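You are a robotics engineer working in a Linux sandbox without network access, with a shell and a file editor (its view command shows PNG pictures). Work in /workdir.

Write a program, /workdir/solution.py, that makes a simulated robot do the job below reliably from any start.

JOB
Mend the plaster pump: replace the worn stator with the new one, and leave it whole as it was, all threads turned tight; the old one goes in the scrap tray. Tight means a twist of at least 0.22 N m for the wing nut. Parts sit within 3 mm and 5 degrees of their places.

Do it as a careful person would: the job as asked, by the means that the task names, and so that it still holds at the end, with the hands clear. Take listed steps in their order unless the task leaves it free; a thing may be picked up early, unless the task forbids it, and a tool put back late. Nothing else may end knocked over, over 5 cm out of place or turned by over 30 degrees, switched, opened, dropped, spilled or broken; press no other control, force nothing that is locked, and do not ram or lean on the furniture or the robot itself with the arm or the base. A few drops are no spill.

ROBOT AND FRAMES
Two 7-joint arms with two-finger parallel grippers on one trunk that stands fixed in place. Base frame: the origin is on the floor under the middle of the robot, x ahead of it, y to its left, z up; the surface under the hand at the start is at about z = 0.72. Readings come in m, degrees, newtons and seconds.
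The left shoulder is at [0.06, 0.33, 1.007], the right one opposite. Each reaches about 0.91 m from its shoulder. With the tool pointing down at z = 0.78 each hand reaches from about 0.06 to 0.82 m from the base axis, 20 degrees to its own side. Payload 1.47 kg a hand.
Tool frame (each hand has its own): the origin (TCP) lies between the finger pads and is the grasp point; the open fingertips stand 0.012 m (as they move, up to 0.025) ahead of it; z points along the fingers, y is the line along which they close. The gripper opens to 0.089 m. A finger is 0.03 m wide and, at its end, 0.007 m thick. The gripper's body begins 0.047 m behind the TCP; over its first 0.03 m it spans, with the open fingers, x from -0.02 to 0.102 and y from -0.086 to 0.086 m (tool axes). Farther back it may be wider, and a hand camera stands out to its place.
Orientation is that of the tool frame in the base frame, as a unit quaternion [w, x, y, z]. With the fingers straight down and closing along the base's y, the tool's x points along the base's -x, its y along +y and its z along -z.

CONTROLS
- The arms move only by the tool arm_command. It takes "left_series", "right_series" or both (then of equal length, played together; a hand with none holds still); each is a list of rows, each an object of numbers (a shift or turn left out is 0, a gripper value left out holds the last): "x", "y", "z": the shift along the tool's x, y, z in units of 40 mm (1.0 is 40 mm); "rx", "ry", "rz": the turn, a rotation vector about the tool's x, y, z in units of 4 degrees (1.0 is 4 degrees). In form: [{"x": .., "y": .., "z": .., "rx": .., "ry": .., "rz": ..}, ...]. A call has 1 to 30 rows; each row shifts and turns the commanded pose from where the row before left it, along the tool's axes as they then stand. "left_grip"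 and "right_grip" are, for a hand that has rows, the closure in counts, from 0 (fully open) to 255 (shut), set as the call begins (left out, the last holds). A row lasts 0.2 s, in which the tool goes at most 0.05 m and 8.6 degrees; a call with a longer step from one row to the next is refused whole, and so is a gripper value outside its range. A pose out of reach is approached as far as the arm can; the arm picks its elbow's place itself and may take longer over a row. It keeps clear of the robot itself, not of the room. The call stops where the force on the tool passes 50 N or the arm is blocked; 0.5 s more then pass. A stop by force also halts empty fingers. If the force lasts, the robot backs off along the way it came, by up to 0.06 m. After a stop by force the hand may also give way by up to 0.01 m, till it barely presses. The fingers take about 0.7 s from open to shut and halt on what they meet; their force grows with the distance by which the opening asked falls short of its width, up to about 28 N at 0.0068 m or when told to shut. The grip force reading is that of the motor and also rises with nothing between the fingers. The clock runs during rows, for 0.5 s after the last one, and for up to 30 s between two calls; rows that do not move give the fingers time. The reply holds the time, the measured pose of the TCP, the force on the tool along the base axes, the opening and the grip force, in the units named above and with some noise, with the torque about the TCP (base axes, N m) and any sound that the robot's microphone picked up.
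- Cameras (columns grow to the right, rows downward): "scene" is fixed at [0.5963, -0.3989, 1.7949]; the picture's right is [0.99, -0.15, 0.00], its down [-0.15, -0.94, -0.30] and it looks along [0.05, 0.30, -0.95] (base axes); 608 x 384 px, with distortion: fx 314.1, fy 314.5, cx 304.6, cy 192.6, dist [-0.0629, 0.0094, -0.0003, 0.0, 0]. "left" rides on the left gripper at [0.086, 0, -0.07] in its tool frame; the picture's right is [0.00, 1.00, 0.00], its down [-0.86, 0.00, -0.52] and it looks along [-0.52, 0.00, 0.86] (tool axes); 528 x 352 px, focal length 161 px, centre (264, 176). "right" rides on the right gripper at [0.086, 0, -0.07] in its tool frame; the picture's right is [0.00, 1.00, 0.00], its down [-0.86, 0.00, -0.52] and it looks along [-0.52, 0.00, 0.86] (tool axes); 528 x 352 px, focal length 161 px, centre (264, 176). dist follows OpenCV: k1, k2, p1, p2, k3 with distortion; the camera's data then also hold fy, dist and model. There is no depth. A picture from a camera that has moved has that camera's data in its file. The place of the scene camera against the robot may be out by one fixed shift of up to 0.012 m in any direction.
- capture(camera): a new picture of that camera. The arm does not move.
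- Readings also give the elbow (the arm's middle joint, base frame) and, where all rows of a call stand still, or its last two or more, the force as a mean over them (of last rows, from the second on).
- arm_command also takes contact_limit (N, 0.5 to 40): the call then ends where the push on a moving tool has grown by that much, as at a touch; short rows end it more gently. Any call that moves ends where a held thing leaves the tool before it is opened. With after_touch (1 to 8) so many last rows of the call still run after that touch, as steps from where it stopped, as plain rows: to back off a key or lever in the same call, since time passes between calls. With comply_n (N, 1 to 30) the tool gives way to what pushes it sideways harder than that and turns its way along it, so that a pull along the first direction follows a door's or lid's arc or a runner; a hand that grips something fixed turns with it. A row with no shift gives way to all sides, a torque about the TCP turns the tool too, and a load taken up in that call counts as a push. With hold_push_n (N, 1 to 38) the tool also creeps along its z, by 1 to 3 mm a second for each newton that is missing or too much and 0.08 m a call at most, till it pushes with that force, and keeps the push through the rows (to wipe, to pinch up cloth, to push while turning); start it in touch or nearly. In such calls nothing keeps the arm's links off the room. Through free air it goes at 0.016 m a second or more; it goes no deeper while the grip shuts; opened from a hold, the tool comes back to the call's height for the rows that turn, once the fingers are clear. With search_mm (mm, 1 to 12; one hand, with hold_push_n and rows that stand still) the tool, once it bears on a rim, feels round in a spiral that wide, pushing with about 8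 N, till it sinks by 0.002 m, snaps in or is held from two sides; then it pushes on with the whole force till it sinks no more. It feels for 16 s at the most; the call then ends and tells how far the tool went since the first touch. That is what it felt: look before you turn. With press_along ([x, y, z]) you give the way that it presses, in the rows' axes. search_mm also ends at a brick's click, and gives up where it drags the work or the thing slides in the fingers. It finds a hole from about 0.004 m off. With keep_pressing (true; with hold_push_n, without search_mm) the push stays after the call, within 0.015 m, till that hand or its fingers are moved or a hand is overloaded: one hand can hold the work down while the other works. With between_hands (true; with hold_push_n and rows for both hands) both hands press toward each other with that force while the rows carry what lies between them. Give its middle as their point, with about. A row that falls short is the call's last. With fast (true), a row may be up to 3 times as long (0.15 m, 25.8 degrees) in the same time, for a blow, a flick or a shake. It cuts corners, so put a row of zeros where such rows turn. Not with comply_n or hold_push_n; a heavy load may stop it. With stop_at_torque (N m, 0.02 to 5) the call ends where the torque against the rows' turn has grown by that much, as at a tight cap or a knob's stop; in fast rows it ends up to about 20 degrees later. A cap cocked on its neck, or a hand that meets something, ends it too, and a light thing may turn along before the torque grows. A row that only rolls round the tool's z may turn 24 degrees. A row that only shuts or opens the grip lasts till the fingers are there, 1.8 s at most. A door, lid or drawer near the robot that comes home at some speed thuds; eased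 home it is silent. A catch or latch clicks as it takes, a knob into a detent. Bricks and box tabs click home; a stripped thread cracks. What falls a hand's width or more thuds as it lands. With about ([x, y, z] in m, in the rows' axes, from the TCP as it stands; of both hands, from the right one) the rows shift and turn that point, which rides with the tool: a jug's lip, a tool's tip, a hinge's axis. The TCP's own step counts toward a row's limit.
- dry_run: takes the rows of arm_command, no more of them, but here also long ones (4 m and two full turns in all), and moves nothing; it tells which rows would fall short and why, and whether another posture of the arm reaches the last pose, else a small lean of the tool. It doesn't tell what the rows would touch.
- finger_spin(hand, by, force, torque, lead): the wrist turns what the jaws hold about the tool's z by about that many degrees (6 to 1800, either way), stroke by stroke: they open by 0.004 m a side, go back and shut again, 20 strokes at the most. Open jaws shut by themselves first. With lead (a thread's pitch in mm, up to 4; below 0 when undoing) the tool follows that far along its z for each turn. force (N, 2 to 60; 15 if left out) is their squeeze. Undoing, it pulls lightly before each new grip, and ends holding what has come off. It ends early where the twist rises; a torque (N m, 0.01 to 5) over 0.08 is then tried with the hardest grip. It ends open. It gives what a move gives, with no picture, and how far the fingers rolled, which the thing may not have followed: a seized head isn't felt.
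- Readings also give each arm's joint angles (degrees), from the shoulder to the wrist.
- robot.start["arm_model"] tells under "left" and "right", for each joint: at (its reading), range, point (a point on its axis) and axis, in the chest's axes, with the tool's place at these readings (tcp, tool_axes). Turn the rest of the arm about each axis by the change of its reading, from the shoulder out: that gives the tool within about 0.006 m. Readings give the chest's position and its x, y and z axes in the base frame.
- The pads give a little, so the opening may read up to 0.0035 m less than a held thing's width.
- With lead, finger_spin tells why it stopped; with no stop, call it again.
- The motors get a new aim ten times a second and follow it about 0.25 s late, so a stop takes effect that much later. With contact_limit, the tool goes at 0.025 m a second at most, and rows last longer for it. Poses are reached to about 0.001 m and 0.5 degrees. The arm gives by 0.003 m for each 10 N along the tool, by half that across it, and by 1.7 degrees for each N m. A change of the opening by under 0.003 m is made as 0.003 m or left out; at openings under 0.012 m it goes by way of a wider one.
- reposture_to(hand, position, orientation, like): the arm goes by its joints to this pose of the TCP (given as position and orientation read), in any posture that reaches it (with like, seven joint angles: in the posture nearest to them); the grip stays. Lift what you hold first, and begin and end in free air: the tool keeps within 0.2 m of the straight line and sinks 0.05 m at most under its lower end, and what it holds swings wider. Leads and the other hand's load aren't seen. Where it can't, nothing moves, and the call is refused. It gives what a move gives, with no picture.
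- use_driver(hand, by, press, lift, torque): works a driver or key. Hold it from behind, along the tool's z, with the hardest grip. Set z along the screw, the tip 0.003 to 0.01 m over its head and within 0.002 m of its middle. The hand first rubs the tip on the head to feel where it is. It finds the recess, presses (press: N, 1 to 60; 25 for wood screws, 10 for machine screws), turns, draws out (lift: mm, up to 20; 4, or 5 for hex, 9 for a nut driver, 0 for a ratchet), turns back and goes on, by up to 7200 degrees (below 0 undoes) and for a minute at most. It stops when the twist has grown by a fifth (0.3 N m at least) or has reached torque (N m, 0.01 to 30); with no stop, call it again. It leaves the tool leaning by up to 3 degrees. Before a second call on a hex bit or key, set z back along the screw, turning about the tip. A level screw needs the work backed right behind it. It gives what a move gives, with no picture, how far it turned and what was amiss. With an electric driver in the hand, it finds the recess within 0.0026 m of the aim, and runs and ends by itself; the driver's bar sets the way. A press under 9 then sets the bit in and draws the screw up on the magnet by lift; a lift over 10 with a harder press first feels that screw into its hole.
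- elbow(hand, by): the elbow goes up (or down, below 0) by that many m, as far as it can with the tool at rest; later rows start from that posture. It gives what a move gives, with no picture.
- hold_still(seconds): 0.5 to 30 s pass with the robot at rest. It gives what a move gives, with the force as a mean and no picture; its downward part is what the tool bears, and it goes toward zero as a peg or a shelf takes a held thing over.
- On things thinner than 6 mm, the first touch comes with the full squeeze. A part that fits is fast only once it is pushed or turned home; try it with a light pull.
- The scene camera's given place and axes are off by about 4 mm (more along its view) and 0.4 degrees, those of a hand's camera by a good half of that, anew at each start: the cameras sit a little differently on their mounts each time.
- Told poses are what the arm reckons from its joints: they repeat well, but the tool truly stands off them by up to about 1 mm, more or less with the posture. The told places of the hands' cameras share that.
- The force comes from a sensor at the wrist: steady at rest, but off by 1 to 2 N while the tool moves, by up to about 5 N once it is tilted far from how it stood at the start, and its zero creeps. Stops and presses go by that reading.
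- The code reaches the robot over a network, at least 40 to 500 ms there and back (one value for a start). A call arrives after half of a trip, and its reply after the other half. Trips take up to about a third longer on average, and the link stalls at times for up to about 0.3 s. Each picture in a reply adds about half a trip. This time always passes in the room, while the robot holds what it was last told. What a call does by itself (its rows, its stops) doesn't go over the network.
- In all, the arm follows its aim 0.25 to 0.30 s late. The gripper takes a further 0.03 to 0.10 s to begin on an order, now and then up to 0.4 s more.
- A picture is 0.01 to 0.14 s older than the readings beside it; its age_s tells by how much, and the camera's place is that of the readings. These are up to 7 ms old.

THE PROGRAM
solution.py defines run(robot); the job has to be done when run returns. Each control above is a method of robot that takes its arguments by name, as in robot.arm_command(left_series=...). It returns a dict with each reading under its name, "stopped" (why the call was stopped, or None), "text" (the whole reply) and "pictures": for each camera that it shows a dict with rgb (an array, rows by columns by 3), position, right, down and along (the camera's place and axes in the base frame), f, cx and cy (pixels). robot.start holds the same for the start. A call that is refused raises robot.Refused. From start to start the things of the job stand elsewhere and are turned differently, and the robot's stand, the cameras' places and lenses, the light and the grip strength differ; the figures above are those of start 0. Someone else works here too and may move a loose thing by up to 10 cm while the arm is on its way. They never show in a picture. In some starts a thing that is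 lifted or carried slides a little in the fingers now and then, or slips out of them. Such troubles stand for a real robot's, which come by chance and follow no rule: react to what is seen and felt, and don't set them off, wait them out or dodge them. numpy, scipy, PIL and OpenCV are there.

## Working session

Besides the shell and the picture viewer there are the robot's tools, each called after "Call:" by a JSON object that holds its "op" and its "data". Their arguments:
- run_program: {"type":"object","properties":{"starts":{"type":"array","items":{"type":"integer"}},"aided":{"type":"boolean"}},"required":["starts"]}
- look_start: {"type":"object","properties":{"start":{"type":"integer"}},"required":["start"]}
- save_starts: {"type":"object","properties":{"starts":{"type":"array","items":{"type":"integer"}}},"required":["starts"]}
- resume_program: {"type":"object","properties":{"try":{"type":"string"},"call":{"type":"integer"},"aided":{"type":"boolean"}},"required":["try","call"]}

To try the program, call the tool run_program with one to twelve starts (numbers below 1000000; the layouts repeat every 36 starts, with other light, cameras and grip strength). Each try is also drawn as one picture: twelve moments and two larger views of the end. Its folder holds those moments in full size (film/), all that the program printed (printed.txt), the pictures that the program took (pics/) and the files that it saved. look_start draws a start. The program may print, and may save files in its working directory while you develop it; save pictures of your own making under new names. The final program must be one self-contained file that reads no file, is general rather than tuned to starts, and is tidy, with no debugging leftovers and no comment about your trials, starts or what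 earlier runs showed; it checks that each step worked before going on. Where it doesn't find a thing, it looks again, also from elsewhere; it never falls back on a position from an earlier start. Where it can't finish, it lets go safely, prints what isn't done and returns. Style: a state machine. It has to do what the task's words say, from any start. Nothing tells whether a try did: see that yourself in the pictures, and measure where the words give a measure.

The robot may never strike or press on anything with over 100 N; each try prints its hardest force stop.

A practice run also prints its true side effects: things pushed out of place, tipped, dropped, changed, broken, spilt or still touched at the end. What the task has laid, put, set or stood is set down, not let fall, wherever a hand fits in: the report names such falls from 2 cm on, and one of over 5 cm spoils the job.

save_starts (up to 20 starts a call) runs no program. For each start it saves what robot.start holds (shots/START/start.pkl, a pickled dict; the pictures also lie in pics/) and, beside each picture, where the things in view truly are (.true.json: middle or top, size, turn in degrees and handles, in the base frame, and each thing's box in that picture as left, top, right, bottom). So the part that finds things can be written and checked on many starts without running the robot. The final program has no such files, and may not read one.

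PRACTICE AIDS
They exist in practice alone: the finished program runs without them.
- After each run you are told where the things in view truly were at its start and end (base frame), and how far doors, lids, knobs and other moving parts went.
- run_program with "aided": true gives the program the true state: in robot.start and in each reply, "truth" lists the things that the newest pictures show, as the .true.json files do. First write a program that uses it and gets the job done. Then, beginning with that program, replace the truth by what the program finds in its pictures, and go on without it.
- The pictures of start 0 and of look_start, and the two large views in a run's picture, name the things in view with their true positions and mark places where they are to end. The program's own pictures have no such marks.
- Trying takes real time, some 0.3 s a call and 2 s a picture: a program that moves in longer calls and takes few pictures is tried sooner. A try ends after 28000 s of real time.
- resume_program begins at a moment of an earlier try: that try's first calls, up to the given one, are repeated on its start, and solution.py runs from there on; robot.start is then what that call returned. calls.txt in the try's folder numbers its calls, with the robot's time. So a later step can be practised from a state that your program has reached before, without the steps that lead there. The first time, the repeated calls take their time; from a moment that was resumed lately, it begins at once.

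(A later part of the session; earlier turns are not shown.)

```bash
cd /workdir; ls; cat dev/lib.py; cat dev/mont.py; ls runs
```

```text
all.txt
dev
pics
runs
shots
solution.py
start0
import numpy as np, pickle, math
from scipy.spatial.transform import Rotation as Rot
def qR(q): return Rot.from_quat([q[1],q[2],q[3],q[0]]).as_matrix()
def Rq(R):
    x,y,z,w=Rot.from_matrix(R).as_quat(); return [w,x,y,z]
def Rz(d): return Rot.from_euler('z',d,degrees=True).as_matrix()
DOWN=np.diag([-1.,1,-1])
def down(yaw,pitch=0): return Rz(yaw)@DOWN@Rot.from_euler('y',pitch,degrees=True).as_matrix()
class Arm:
    def __init__(s,robot,hand):
        s.r=robot; s.h=hand; s.last=robot.start; s.n=0
        s.sync()
    def sync(s):
        s.cp=s.p.copy(); s.cR=s.R.copy()
    @property
    def p(s): return np.array(s.last[s.h+'_position'])
    @property
    def R(s): return qR(s.last[s.h+'_orientation'])
    @property
    def F(s): return np.array(s.last[s.h+'_ft_force'])
    def show(s,tag=''):
        L=s.last; h=s.h
        yaw=math.degrees(math.atan2(-s.R[1,0],-s.R[0,0]))
        print(tag,'t',L['clock'],'p',L[h+'_position'],'yaw %.1f'%yaw,'F',L[h+'_ft_force'],'T',L[h+'_torque'],'open',L[h+'_opening'],'gf',L[h+'_gripper_force'],'J',[round(j) for j in L[h+'_joint angles']],(L['stopped'] or '')[:90])
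        extra=[l for l in L['text'].split('\n') if not l.startswith(('clock','left_','right_','chest')) and 'allow a turn' not in l and not l.startswith('stopped')]
        if extra: print('    ',extra)
    def rows(s,p,R,step=0.045,ang=8.0):
        p=np.array(p,float); d=p-s.cp; rv=Rot.from_matrix(s.cR.T@R).as_rotvec()
        n=max(1,int(np.ceil(max(np.linalg.norm(d)/step,np.degrees(np.linalg.norm(rv))/ang)-1e-6)))
        out=[];Rc=s.cR;pc=s.cp.copy()
        for i in range(1,n+1):
            t=np.round(Rc.T@(s.cp+d*i/n-pc),4)
            w=np.round(np.degrees(Rot.from_matrix(Rc.T@s.cR@Rot.from_rotvec(rv*i/n).as_matrix()).as_rotvec()),1)
            pc=pc+Rc@t; Rc=Rc@Rot.from_rotvec(np.radians(w)).as_matrix()
            out.append(dict(zip(('x','y','z','rx','ry','rz'),[float(v) for v in np.r_[t/0.04,w/4]])))
        return out
    def cmd(s,rows,grip=None,**kw):
        a={s.h+'_series':rows}
        if grip is not None: a[s.h+'_grip']=int(grip)
        s.last=s.r.arm_command(**a,**kw); return s.last
    def move(s,p,R=None,step=0.045,ang=8.0,grip=None,still=0,**kw):
        R=s.cR if R is None else R
        rows=s.rows(p,R,step,ang)+[{}]*still
        for i in range(0,len(rows),30):
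            s.cmd(rows[i:i+30],grip,**kw)
            if s.last['stopped']: break
        if s.last['stopped'] and 'line' in s.last['stopped']:
            u=np.array(p)-s.cp; u/=np.linalg.norm(u); s.cp=s.cp+u*(u@(s.p-s.cp))
        elif s.last['stopped']: s.sync()
        else: s.cp=np.array(p,float); s.cR=R
        return s.last
    def grip(s,g,n=1): return s.cmd([{'x':0}]*n,g)
    def snap(s,name,cam=None):
        r=s.r.capture(camera=cam or s.h)
        pickle.dump(r,open(name+'.pkl','wb')); return r
def truth(r,name):
    return [t for t in r['truth'] if t['name']==name]

def tr(a,names=('wing nut',)):
    print('      ',[(t['name'][:6],t['centre'],t['yaw'],t['tilt']) for t in a.last['truth'] if t['name'] in names])
def roll(a,deg,dz=0,grip=None,still=0,per=22.5,**kw):
    """deg>0: counter-clockwise from above; dz: up"""
    n=int(np.ceil(abs(deg)/per))
    zz=np.diff(np.round(np.linspace(0,dz,n+1),4)); ww=np.diff(np.round(np.linspace(0,deg,n+1),1))
    rows=[{'rz':-float(w)/4,'z':-float(z)/0.04} for w,z in zip(ww,zz)]+[{}]*still
    a.cmd(rows,grip,**kw)
    if a.last['stopped']: a.sync()
    else: a.cR=Rz(deg)@a.cR; a.cp=a.cp+[0,0,dz]

class Kin:
    def __init__(s,start,hand):
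        m=start['arm_model'][hand]
        s.at=np.array(m['at']); s.rng=np.array(m['range']); s.pt=np.array(m['point']); s.ax=np.array(m['axis']); s.ax/=np.linalg.norm(s.ax,axis=1)[:,None]
        s.tcp=np.array(m['tcp']); s.axes=np.array(m['tool_axes']).T
        s.c=np.array(start['chest position']); s.cR=np.array(start['chest axes']).T
    def fk(s,q):
        R=np.eye(3); t=np.zeros(3); P=[];A=[]
        for i in range(7):
            p=R@s.pt[i]+t; a=R@s.ax[i]; P.append(s.cR@p+s.c); A.append(s.cR@a)
            Ri=Rot.from_rotvec(a*np.radians(q[i]-s.at[i])).as_matrix()
            R=Ri@R; t=Ri@(t-p)+p
        return s.cR@(R@s.tcp+t)+s.c, s.cR@R@s.axes, np.array(P), np.array(A)
    def ik(s,p,R,q0,w=0.02):
        from scipy.optimize import least_squares
        q0=np.array(q0,float)
        def f(q):
            pp,RR,_,_=s.fk(q)
            return np.r_[(pp-p)*1000,np.degrees(Rot.from_matrix(R.T@RR).as_rotvec())*3,w*(q-q0)*np.array([.2,.1,1,.1,1,.1,.1])]
        r=least_squares(f,np.clip(q0,s.rng[:,0]+2,s.rng[:,1]-2),bounds=(s.rng[:,0]+1,s.rng[:,1]-1))
        return r.x,np.linalg.norm(r.fun[:6])

def repost(a,p,R):
    k=Kin(a.r.start if 'arm_model' in a.r.start else pickle.load(open('/workdir/shots/0/start.pkl','rb')),a.h)
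    az=np.degrees(np.arctan2(p[1]-k.pt[0][1],p[0]-0.06))*k.ax[0][2]
    q,e=k.ik(np.array(p),R,[az,30,0,90,0,60,0])
    a.last=a.r.reposture_to(hand=a.h,position=[float(v) for v in p],orientation=[float(v) for v in Rq(R)],like=[float(v) for v in q])
    a.cp=np.array(p,float); a.cR=R

def unscrew(a,n,yaw0,z=0.894,quiet=True):
    a.move(n+[0,0,z],down(yaw0),grip=110)
    for k in range(24):
        a.cmd([{}]*2+[{'rz':-22.5/4,'z':-0.000625/8/0.04}]*8+([{'z':-0.003/0.04}] if k>10 else []),255)
        if k>10 or not quiet: a.show('turned %d'%k); tr(a)
        if a.last['stopped']: raise Exception(a.last['stopped'])
        z+=0.000625
        a.cp=n+[0,0,z+0.003]; a.cR=down(yaw0+180)
        if k>10 and a.F[2]>-2.2: break
        a.cmd([{'z':0.003/0.04 if k>10 else 0},{}]+[{'rz':22.5/4}]*8,110)
    a.move(a.cp+[0,0,0.02],step=0.005,contact_limit=6); a.show('lift'); tr(a)
ALL=('wing nut','outlet flange','worn stator','new stator')

def gather(robot):
    f=truth(robot.start,'outlet flange')[0]; c=np.array(f['centre'])*[1,1,0]; psi=f['yaw']
    h='left' if c[1]>0 else 'right'
    a=Arm(robot,h); sh=np.array([0.06,0.33 if h=='left' else -0.33,0])
    d=c-sh; az=np.degrees(np.arctan2(d[1],d[0])); home=az+180
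    s=sh+d*min(1,0.56/np.linalg.norm(d))
    repost(a,s+[0,0,1.07],down(home)); a.show('s'); a.snap('s0')
    roll(a,-120); a.snap('s1'); roll(a,240); a.snap('s2')
    a.move(c+[0,0,0.955],down(home+120)); a.snap('c0'); a.show()
    roll(a,-240); a.snap('c1')
    roll(a,120); a.move(c+[0,0,0.955],down(home,25)); a.snap('c2'); a.show()
    a.move(c+[0,0,0.955],down(home,-15)); a.snap('c3'); a.show()
    a.move(c+[0,0,0.955],down(home))
    return a,c,psi,home
import sys,cv2,numpy as np,pickle
out,cols,sc=sys.argv[1],int(sys.argv[2]),float(sys.argv[3])
ims=[]
for f in sys.argv[4:]:
    if f.endswith('.pkl'):
        im=list(pickle.load(open(f,'rb'))['pictures'].values())[0]['rgb'][:,:,::-1].copy()
    else: im=cv2.imread(f)
    im=cv2.resize(im,None,fx=sc,fy=sc,interpolation=cv2.INTER_CUBIC if sc>1 else cv2.INTER_AREA)
    cv2.putText(im,f.split('/')[-1][:-4],(4,16),0,0.55,(0,255,255),1)
    ims.append(im)
h=max(i.shape[0] for i in ims); w=max(i.shape[1] for i in ims)
ims=[cv2.copyMakeBorder(i,0,h-i.shape[0],0,w-i.shape[1],0) for i in ims]
while len(ims)%cols: ims.append(np.zeros_like(ims[0]))
cv2.imwrite(out,np.vstack([np.hstack(ims[i:i+cols]) for i in range(0,len(ims),cols)]))
003_start0
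004_start0
005_start0
006_start0
007_start0
008_start0
009_start0
010_start0
011_start0
012_start0
013_start0
014_start0
015_start1
015_start2
015_start23
015_start6
```

```bash
cd /workdir; ls runs/015_start1; cat shots/0/pics/000_scene.true.json | head -150; ls shots/0 shots/0/pics
```

```text
c0.pkl
c1.pkl
c2.pkl
c3.pkl
calls.txt
film
film.png
pics
printed.txt
s0.pkl
s1.pkl
s2.pkl
solution.py
{"time_s": 0.0, "things": [{"name": "new stator", "centre": [0.683, -0.327, 0.77], "size": [0.05, 0.05, 0.1], "yaw": -128.0, "tilt": 0, "foot_top_z": [0.72, 0.82], "box": [321, 252, 339, 271]}, {"name": "outlet flange", "centre": [0.658, -0.141, 0.869], "size": [0.146, 0.062, 0.054], "yaw": -45.0, "tilt": 0, "foot_top_z": [0.842, 0.896], "box": [287, 180, 338, 223]}, {"name": "wing nut", "centre": [0.617, -0.1, 0.867], "size": [0.039, 0.017, 0.023], "yaw": -45.0, "tilt": 0, "foot_top_z": [0.856, 0.879], "box": [292, 184, 303, 193]}, {"name": "wing nut", "centre": [0.699, -0.182, 0.867], "size": [0.039, 0.017, 0.023], "yaw": -45.0, "tilt": 0, "foot_top_z": [0.856, 0.879], "box": [322, 206, 334, 214]}, {"name": "worn stator", "centre": [0.658, -0.141, 0.796], "size": [0.05, 0.05, 0.1], "yaw": -45.0, "tilt": 0, "foot_top_z": [0.746, 0.846], "box": [305, 208, 315, 216]}, {"name": "worm scrap", "top": [0.427, -0.076, 0.724], "size": [0.144, 0.154], "yaw": -58.0}]}shots/0:
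pics
start.pkl

shots/0/pics:
000_left.json
000_left.png
000_left.true.json
000_right.json
000_right.png
000_right.true.json
000_scene.json
000_scene.png
000_scene.true.json
```

```bash
cd /workdir; python3 dev/mont.py /tmp/a.png 3 1 runs/015_start1/{s0,s1,s2,c0,c1,c2}.pkl runs/015_start2/{s0,s1,s2,c0,c1,c2}.pkl; python3 dev/mont.py /tmp/b.png 3 1 runs/015_start6/{s0,s1,s2,c0,c1,c2}.pkl runs/015_start23/{s0,s1,s2,c0,c1,c2}.pkl
```

```text
(no output)
```

View /tmp/a.png

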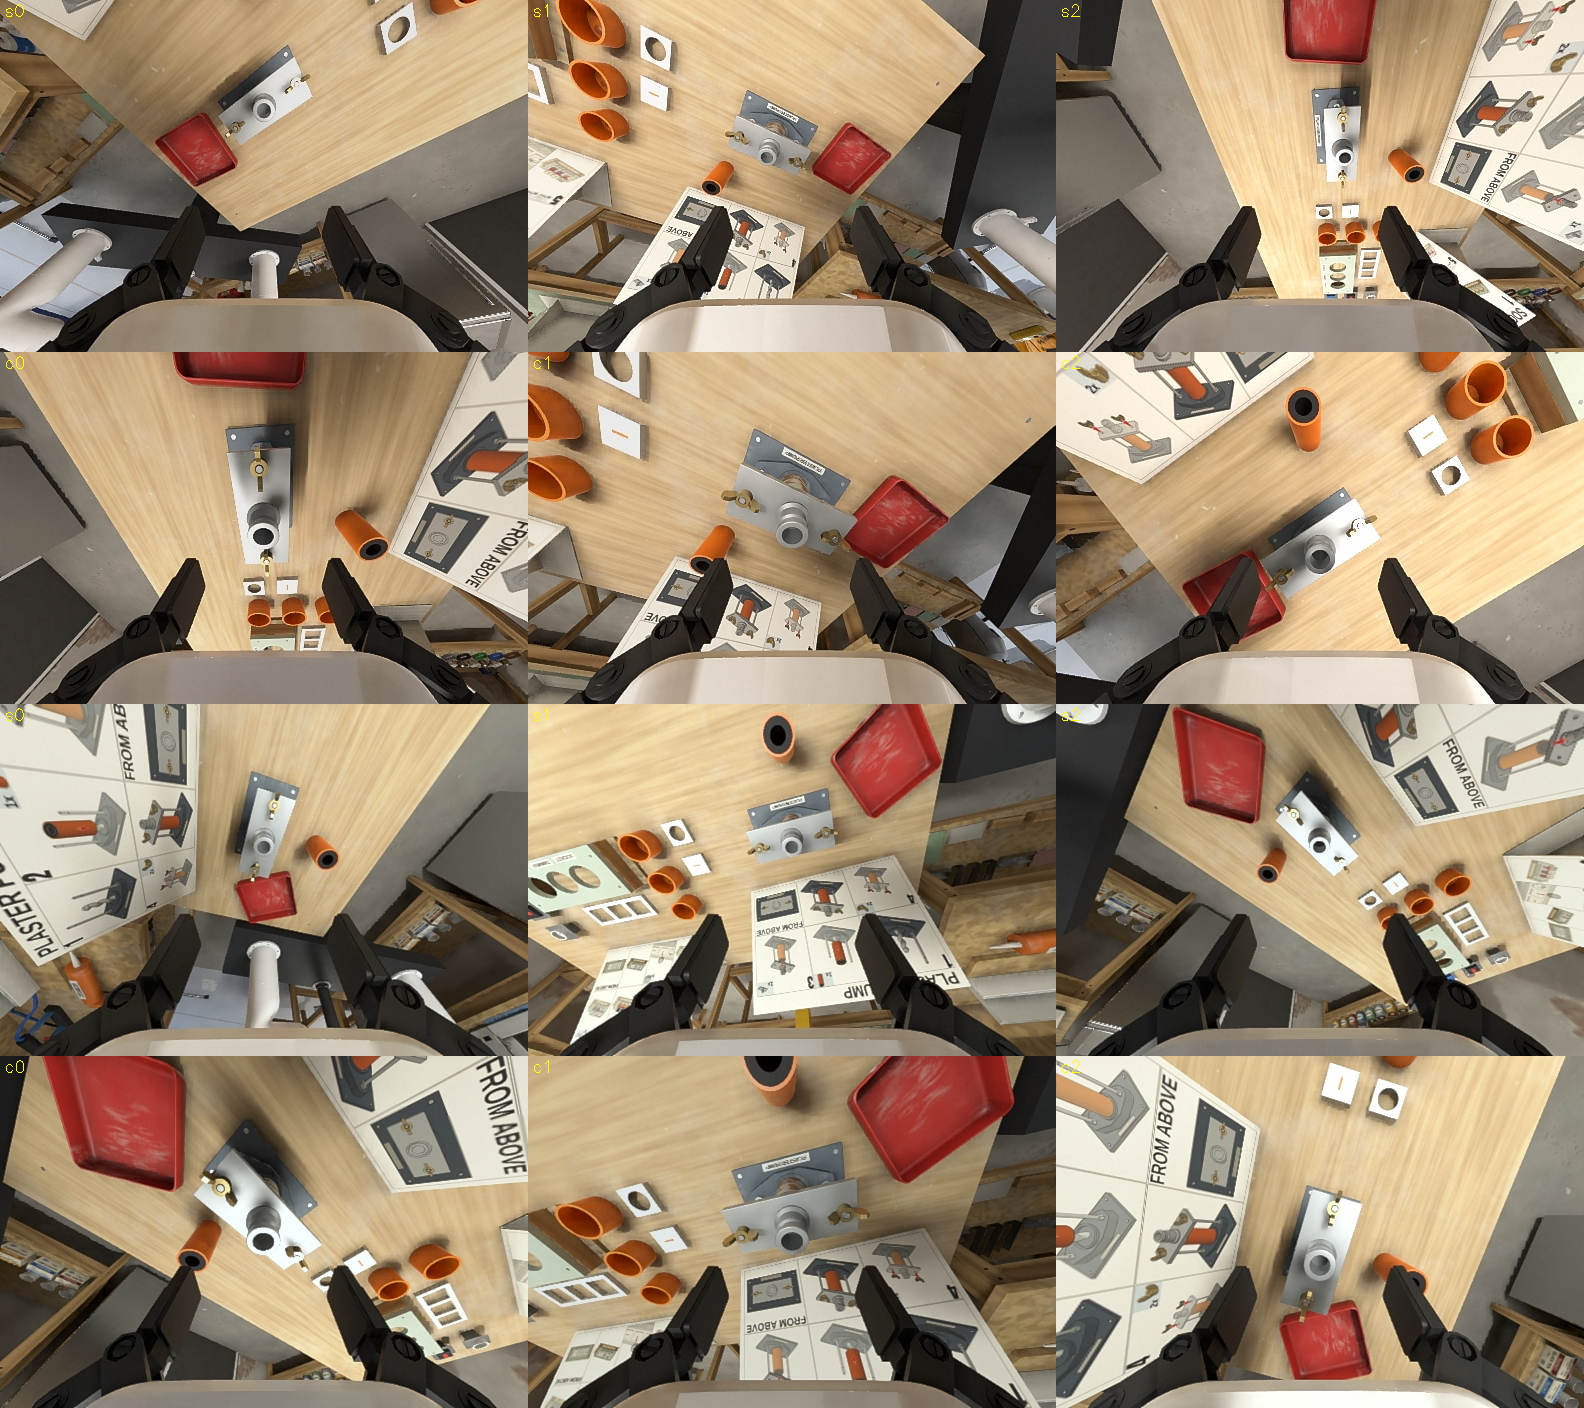

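View /tmp/b.png

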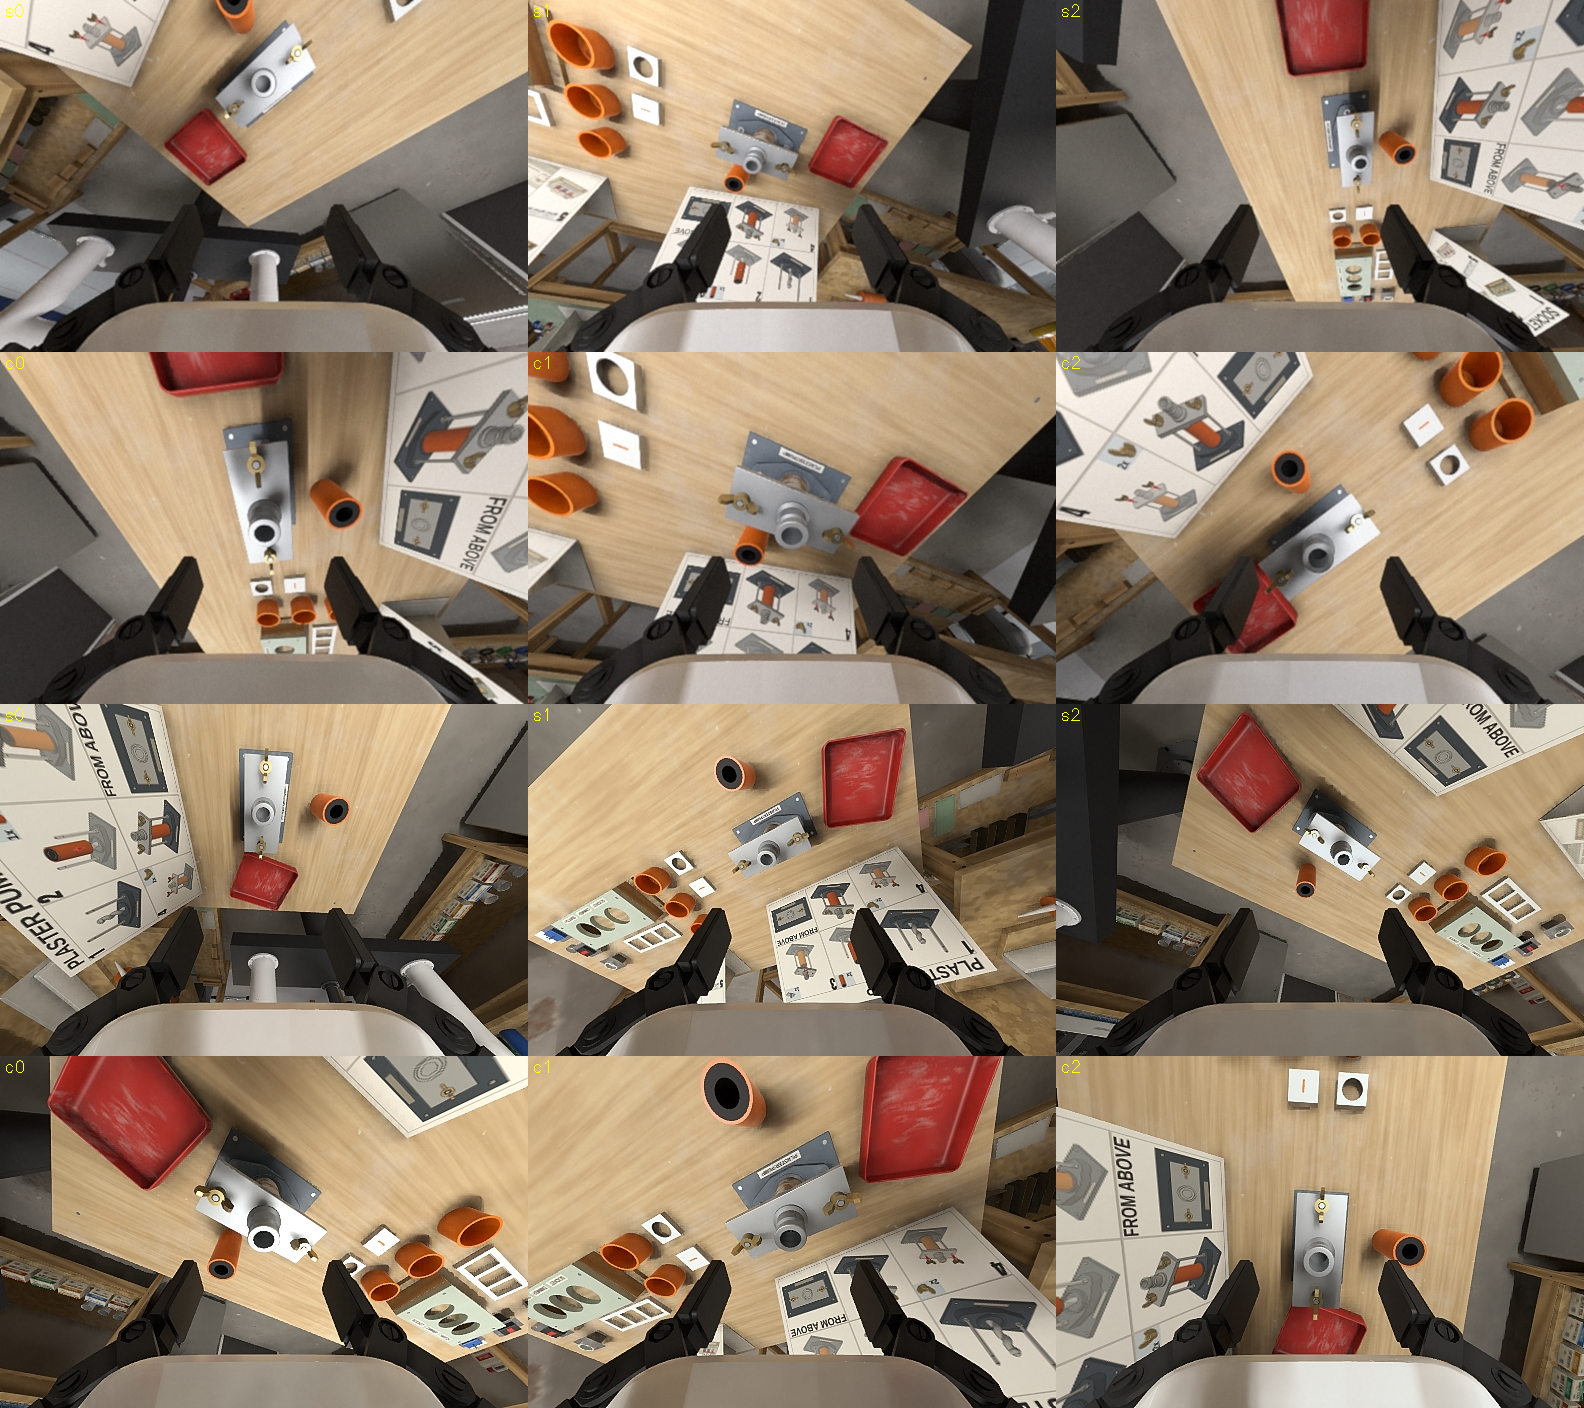

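```bash
cd /workdir; python3 dev/mont.py /tmp/a.png 3 0.9 $(for i in 0 1 2 3 4 5 6 7 8 9 10 11; do echo shots/$i/pics/000_scene.png; done); python3 - <<'E'
import json,glob,numpy as np
for i in range(36):
    T={}
    for f in glob.glob(f'shots/{i}/pics/*.true.json'):
        for t in json.load(open(f))['things']: T[t['name']]=t
    f=T['outlet flange']; c=np.array(f['centre'][:2]); a=np.radians(f['yaw']); R=np.array([[np.cos(a),np.sin(a)],[-np.sin(a),np.cos(a)]])
    L=lambda p:np.round(R@(np.array(p[:2])-c),2).tolist()
    sh=np.array([.06,.33*np.sign(c[1])])
    n=T.get('new stator'); tr=T.get('worm scrap')
    print(i,c,f['yaw'],'d %.2f'%np.linalg.norm(c-sh),'new',n and (L(n['centre']),round(np.linalg.norm(n['centre'][:2]-sh),2)),'tray',tr and (L(tr['top']),tr['yaw']-f['yaw']),[ (k,L(v.get('centre',v.get('top')))) for k,v in T.items() if k not in('new stator','outlet flange','worm scrap','wing nut','worn stator')])
E
```

```text
0 [ 0.658 -0.141] -45.0 d 0.63 new ([0.15, -0.11], np.float64(0.62)) tray ([-0.21, -0.12], -13.0) []
1 [ 0.658 -0.212] -45.0 d 0.61 new ([0.09, 0.17], np.float64(0.8)) tray ([-0.22, -0.01], -6.0) [('scrap tray', [-0.22, -0.01])]
2 [0.515 0.465] 0.0 d 0.47 new ([-0.01, -0.15], np.float64(0.44)) tray ([-0.21, -0.08], 30.0) [('pump leaflet', [-0.05, 0.25]), ('scrap tray', [-0.21, -0.08])]
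3 [0.615 0.215] 0.0 d 0.57 new ([-0.0, -0.16], np.float64(0.61)) tray ([-0.21, -0.07], -9.0) [('scrap tray', [-0.21, -0.07])]
4 [ 0.658 -0.141] -45.0 d 0.63 new ([0.14, 0.07], np.float64(0.76)) tray ([-0.21, -0.03], 25.0) [('scrap tray', [-0.21, -0.03])]
5 [ 0.658 -0.141] -45.0 d 0.63 new ([0.14, -0.17], np.float64(0.58)) tray ([-0.19, 0.13], 27.0) []
6 [ 0.693 -0.247] -45.0 d 0.64 new ([0.03, 0.11], np.float64(0.75)) tray ([-0.21, -0.03], -2.0) [('scrap tray', [-0.21, -0.03])]
7 [ 0.658 -0.141] -45.0 d 0.63 new ([0.16, 0.01], np.float64(0.72)) tray ([-0.23, 0.06], 2.0) [('scrap tray', [-0.23, 0.06])]
8 [0.565 0.415] 0.0 d 0.51 new ([0.15, 0.05], np.float64(0.67)) tray ([-0.22, -0.12], -13.0) [('scrap tray', [-0.22, -0.12])]
9 [ 0.658 -0.141] -45.0 d 0.63 new ([0.11, -0.13], np.float64(0.58)) tray ([-0.2, 0.07], -19.0) []
10 [ 0.658 -0.212] -45.0 d 0.61 new ([0.12, -0.13], np.float64(0.6)) tray ([-0.2, 0.01], 2.0) [('scrap tray', [-0.2, 0.01])]
11 [0.615 0.315] 0.0 d 0.56 new ([0.14, 0.05], np.float64(0.69)) tray ([-0.2, 0.06], -21.0) [('scrap tray', [-0.2, 0.06])]
12 [ 0.658 -0.141] -45.0 d 0.63 new ([0.16, -0.06], np.float64(0.67)) tray ([-0.19, -0.0], -8.0) [('scrap tray', [-0.19, -0.0])]
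13 [ 0.658 -0.141] -45.0 d 0.63 new ([0.2, -0.02], np.float64(0.73)) tray ([-0.2, -0.05], -1.0) [('scrap tray', [-0.2, -0.05])]
14 [0.565 0.415] 0.0 d 0.51 new ([0.14, 0.04], np.float64(0.65)) tray ([-0.19, -0.07], 16.0) [('scrap tray', [-0.19, -0.07]), ('pump leaflet', [0.06, 0.27])]
15 [0.565 0.415] 0.0 d 0.51 new ([0.16, -0.01], np.float64(0.67)) tray ([-0.19, -0.08], -2.0) [('pump leaflet', [-0.06, 0.29]), ('scrap tray', [-0.19, -0.08])]
16 [ 0.658 -0.212] -45.0 d 0.61 new ([0.17, 0.01], np.float64(0.73)) tray ([-0.2, 0.07], -11.0) [('scrap tray', [-0.2, 0.07])]
17 [ 0.658 -0.212] -45.0 d 0.61 new ([0.2, -0.07], np.float64(0.69)) tray ([-0.18, -0.12], -29.0) [('scrap tray', [-0.18, -0.12])]
18 [0.615 0.265] 0.0 d 0.56 new ([0.08, 0.13], np.float64(0.64)) tray ([-0.22, -0.08], -8.0) [('pump leaflet', [-0.07, 0.3]), ('scrap tray', [-0.22, -0.08])]
19 [ 0.658 -0.141] -45.0 d 0.63 new ([0.08, 0.12], np.float64(0.77)) tray ([-0.21, -0.02], 1.0) [('scrap tray', [-0.21, -0.02])]
20 [ 0.658 -0.141] -45.0 d 0.63 new ([0.08, -0.13], np.float64(0.57)) tray ([-0.22, -0.05], 7.0) [('scrap tray', [-0.22, -0.05])]
21 [0.615 0.265] 0.0 d 0.56 new ([0.07, 0.12], np.float64(0.63)) tray ([-0.2, -0.11], 29.0) [('pump leaflet', [-0.02, 0.4]), ('scrap tray', [-0.2, -0.11])]
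22 [0.515 0.465] 0.0 d 0.47 new ([0.05, -0.13], np.float64(0.51)) tray ([-0.19, 0.08], -11.0) [('scrap tray', [-0.19, 0.08])]
23 [0.665 0.365] 0.0 d 0.61 new ([0.0, -0.13], np.float64(0.62)) tray ([-0.21, -0.01], -19.0) [('scrap tray', [-0.21, -0.01])]
24 [0.515 0.465] 0.0 d 0.47 new ([0.02, -0.11], np.float64(0.48)) tray ([-0.24, 0.0], -3.0) [('scrap tray', [-0.24, 0.0]), ('pump leaflet', [0.06, 0.27])]
25 [ 0.658 -0.141] -45.0 d 0.63 new ([0.05, 0.13], np.float64(0.77)) tray ([-0.19, 0.1], -12.0) [('scrap tray', [-0.19, 0.1])]
26 [0.615 0.215] 0.0 d 0.57 new ([0.04, -0.18], np.float64(0.67)) tray ([-0.22, 0.04], -5.0) [('scrap tray', [-0.22, 0.04]), ('pump leaflet', [0.05, 0.35])]
27 [0.565 0.365] 0.0 d 0.51 new ([-0.07, 0.09], np.float64(0.45)) tray ([-0.21, -0.02], -8.0) [('scrap tray', [-0.21, -0.02])]
28 [ 0.658 -0.141] -45.0 d 0.63 new ([0.18, -0.05], np.float64(0.69)) tray ([-0.19, -0.03], 4.0) [('scrap tray', [-0.19, -0.03])]
29 [ 0.658 -0.141] -45.0 d 0.63 new ([0.04, -0.14], np.float64(0.53)) tray ([-0.2, -0.1], 5.0) [('scrap tray', [-0.2, -0.1])]
30 [ 0.658 -0.141] -45.0 d 0.63 new ([-0.06, 0.14], np.float64(0.73)) tray ([-0.23, -0.03], -5.0) [('scrap tray', [-0.23, -0.03])]
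31 [0.615 0.215] 0.0 d 0.57 new ([0.15, -0.11], np.float64(0.74)) tray ([-0.21, 0.01], 7.0) [('scrap tray', [-0.21, 0.01])]
32 [0.615 0.415] 0.0 d 0.56 new ([0.04, -0.11], np.float64(0.59)) tray ([-0.24, 0.04], -2.0) [('scrap tray', [-0.24, 0.04])]
33 [ 0.658 -0.141] -45.0 d 0.63 new ([-0.04, -0.11], np.float64(0.51)) tray ([-0.22, 0.02], 7.0) [('scrap tray', [-0.22, 0.02])]
34 [ 0.658 -0.212] -45.0 d 0.61 new ([-0.04, 0.16], np.float64(0.73)) tray ([-0.22, -0.09], 16.0) [('scrap tray', [-0.22, -0.09])]
35 [ 0.658 -0.141] -45.0 d 0.63 new ([-0.01, -0.12], np.float64(0.52)) tray ([-0.24, -0.09], 1.0) []
```

View /tmp/a.png

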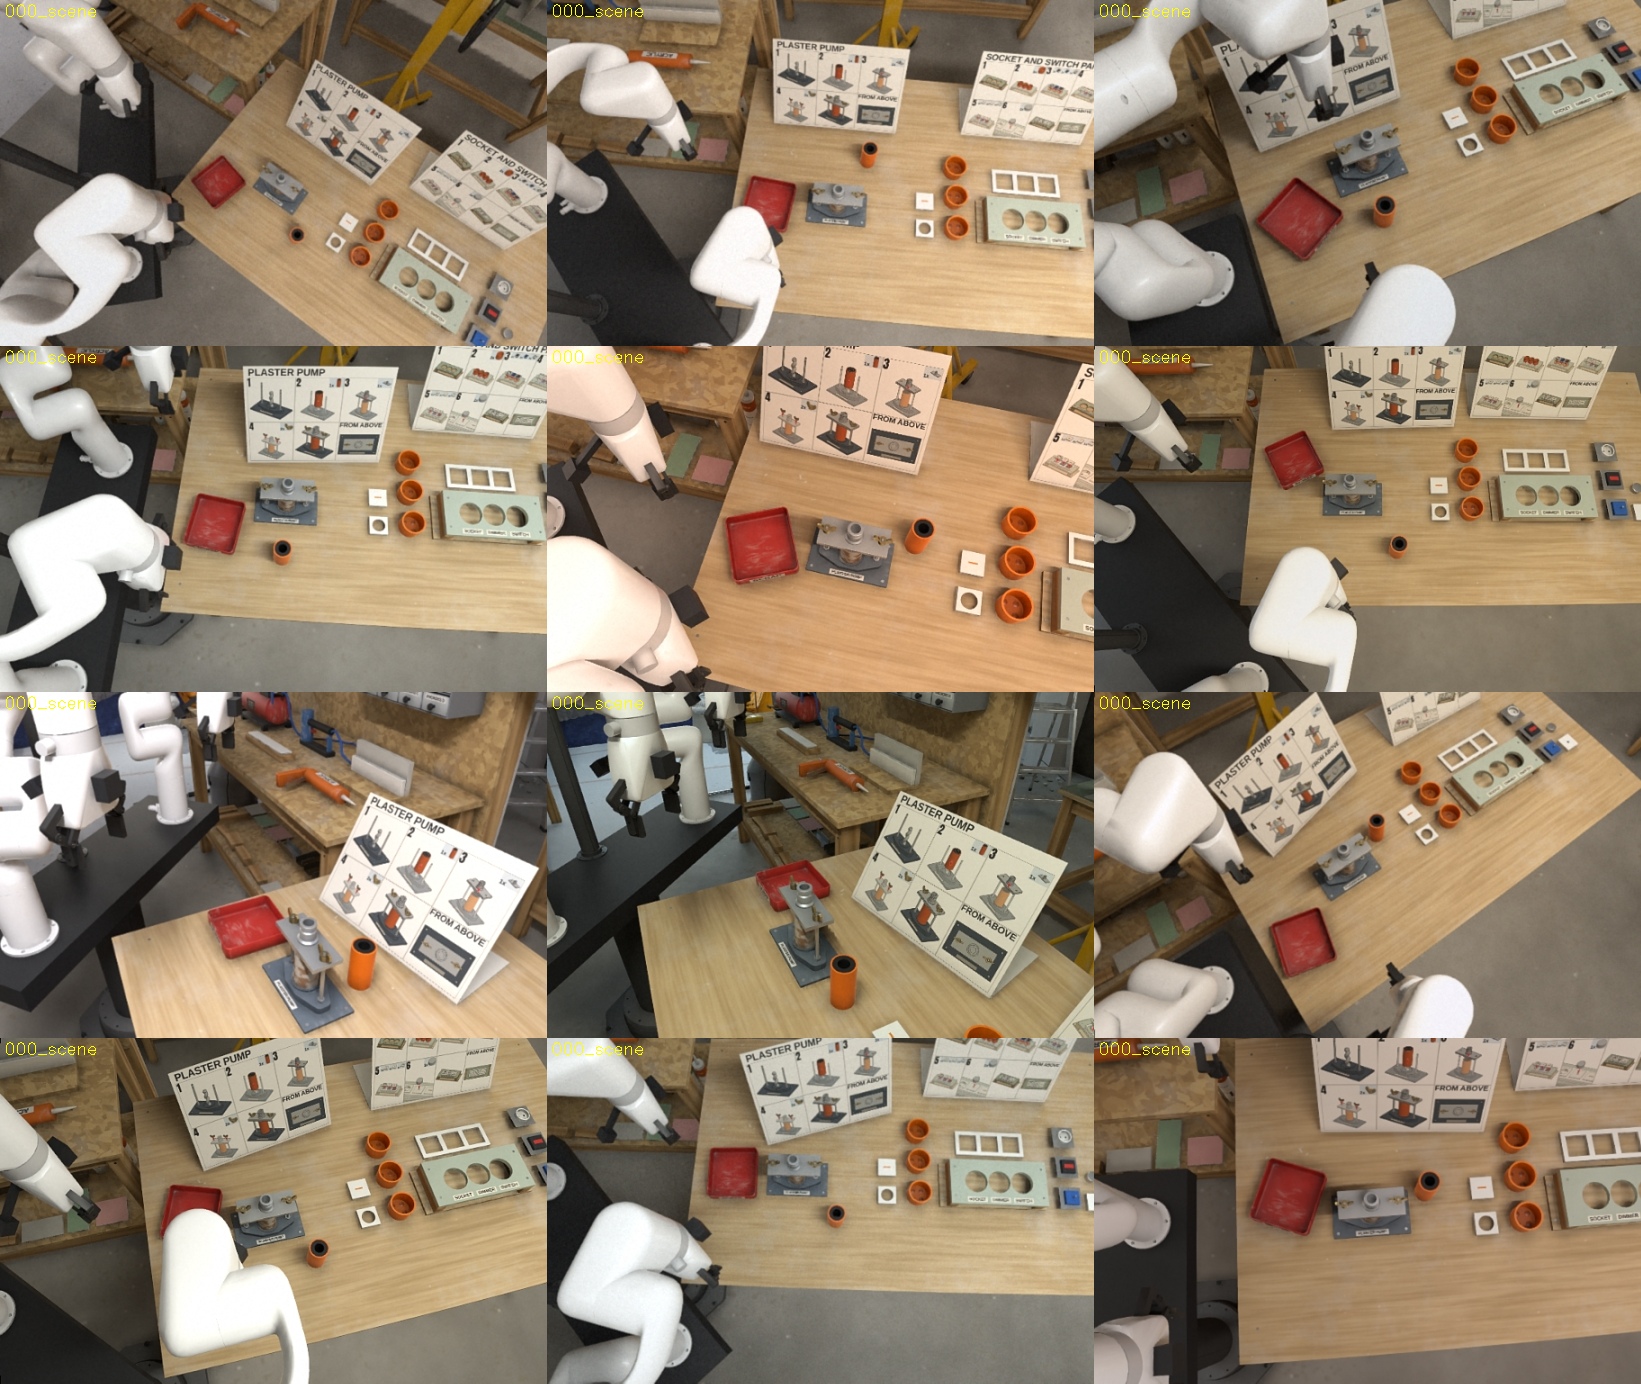

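```bash
cd /workdir; ls runs/003_start0/*.pkl runs/01[0-4]_start0/*.pkl; python3 - <<'E'
import json,glob,collections
S=collections.defaultdict(set)
for f in glob.glob('shots/*/pics/*.true.json'):
    for t in json.load(open(f))['things']: S[t['name']].add((tuple(t['size']),tuple(t.get('foot_top_z',[]))))
for k,v in S.items(): print(k,v)
import pickle,cv2,numpy as np
ims=[]
for f,box in [('runs/015_start23/c1.pkl',(180,60,350,220)),('runs/015_start23/c0.pkl',(180,60,350,220)),('runs/015_start23/c2.pkl',(180,120,350,280)),('runs/015_start1/c0.pkl',(180,65,350,225))]:
    im=list(pickle.load(open(f,'rb'))['pictures'].values())[0]['rgb'][box[1]:box[3],box[0]:box[2],::-1]
    ims.append(cv2.resize(im,None,fx=4.5,fy=4.5,interpolation=cv2.INTER_CUBIC))
cv2.imwrite('/tmp/a.png',np.vstack([np.hstack(ims[:2]),np.hstack(ims[2:])]))
r=pickle.load(open('runs/015_start23/c1.pkl','rb')); p=list(r['pictures'].values())[0]; print({k:v for k,v in p.items() if k!='rgb'}, r.keys())
for i in range(36):
    s=pickle.load(open(f'shots/{i}/start.pkl','rb')); print(i,[(k,p['rgb'].shape[:2],round(p['f'],1),p.get('dist') is not None, p['cx'],p['cy']) for k,p in s['pictures'].items()]) if i<8 else None
E
```

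```text
runs/003_start0/v0.pkl
runs/003_start0/v1.pkl
runs/003_start0/v2.pkl
runs/003_start0/v3.pkl
runs/003_start0/v4.pkl
runs/003_start0/v5.pkl
runs/010_start0/v0a.pkl
runs/010_start0/v0b.pkl
runs/010_start0/v1a.pkl
runs/010_start0/v1b.pkl
runs/010_start0/v2.pkl
runs/011_start0/v0.pkl
runs/011_start0/v1.pkl
runs/011_start0/v2.pkl
runs/011_start0/v3.pkl
runs/011_start0/v4.pkl
runs/011_start0/v5.pkl
runs/012_start0/v0.pkl
runs/012_start0/v1.pkl
runs/012_start0/v2.pkl
runs/012_start0/v3.pkl
runs/012_start0/v4.pkl
runs/012_start0/v5.pkl
runs/014_start0/v0.pkl
new stator {((0.05, 0.05, 0.1), (0.72, 0.82))}
outlet flange {((0.146, 0.062, 0.054), (0.842, 0.896))}
wing nut {((0.039, 0.017, 0.023), (0.856, 0.879))}
worn stator {((0.05, 0.05, 0.1), (0.746, 0.846))}
worm scrap {((0.144, 0.154), ())}
scrap tray {((0.15, 0.16, 0.035), (0.72, 0.755))}
pump leaflet {((0.42, 0.193, 0.265), (0.72, 0.985))}
{'position': array([0.6267, 0.2868, 1.0254]), 'right': array([-0.8933,  0.4494,  0.0013]), 'down': array([0.385 , 0.7636, 0.5185]), 'along': array([ 0.232 ,  0.4637, -0.855 ]), 'f': 161.4, 'cx': 264.0, 'cy': 176.0, 'age_s': 0.044} dict_keys(['stopped', 'text', 'taken', 'truth', 'pictures'])
0 [('scene', (384, 608), 314.1, True, 304.6, 192.6), ('right', (352, 528), 161.4, False, 264.0, 176.0), ('left', (352, 528), 161.4, False, 264.0, 176.0)]
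1 [('scene', (384, 608), 482.2, True, 304.6, 192.6), ('right', (352, 528), 161.4, False, 264.0, 176.0), ('left', (352, 528), 161.4, False, 264.0, 176.0)]
2 [('scene', (384, 608), 462.4, True, 304.6, 192.6), ('right', (352, 528), 161.4, False, 264.0, 176.0), ('left', (352, 528), 161.4, False, 264.0, 176.0)]
3 [('scene', (384, 608), 406.7, True, 304.6, 192.6), ('right', (352, 528), 161.4, False, 264.0, 176.0), ('left', (352, 528), 161.4, False, 264.0, 176.0)]
4 [('scene', (384, 608), 479.3, True, 304.6, 192.6), ('right', (352, 528), 161.4, False, 264.0, 176.0), ('left', (352, 528), 161.4, False, 264.0, 176.0)]
5 [('scene', (384, 608), 399.6, True, 304.6, 192.6), ('right', (352, 528), 161.4, False, 264.0, 176.0), ('left', (352, 528), 161.4, False, 264.0, 176.0)]
6 [('scene', (384, 608), 482.2, True, 304.6, 192.6), ('right', (352, 528), 161.4, False, 264.0, 176.0), ('left', (352, 528), 161.4, False, 264.0, 176.0)]
7 [('scene', (384, 608), 459.3, True, 304.6, 192.6), ('right', (352, 528), 161.4, False, 264.0, 176.0), ('left', (352, 528), 161.4, False, 264.0, 176.0)]
```

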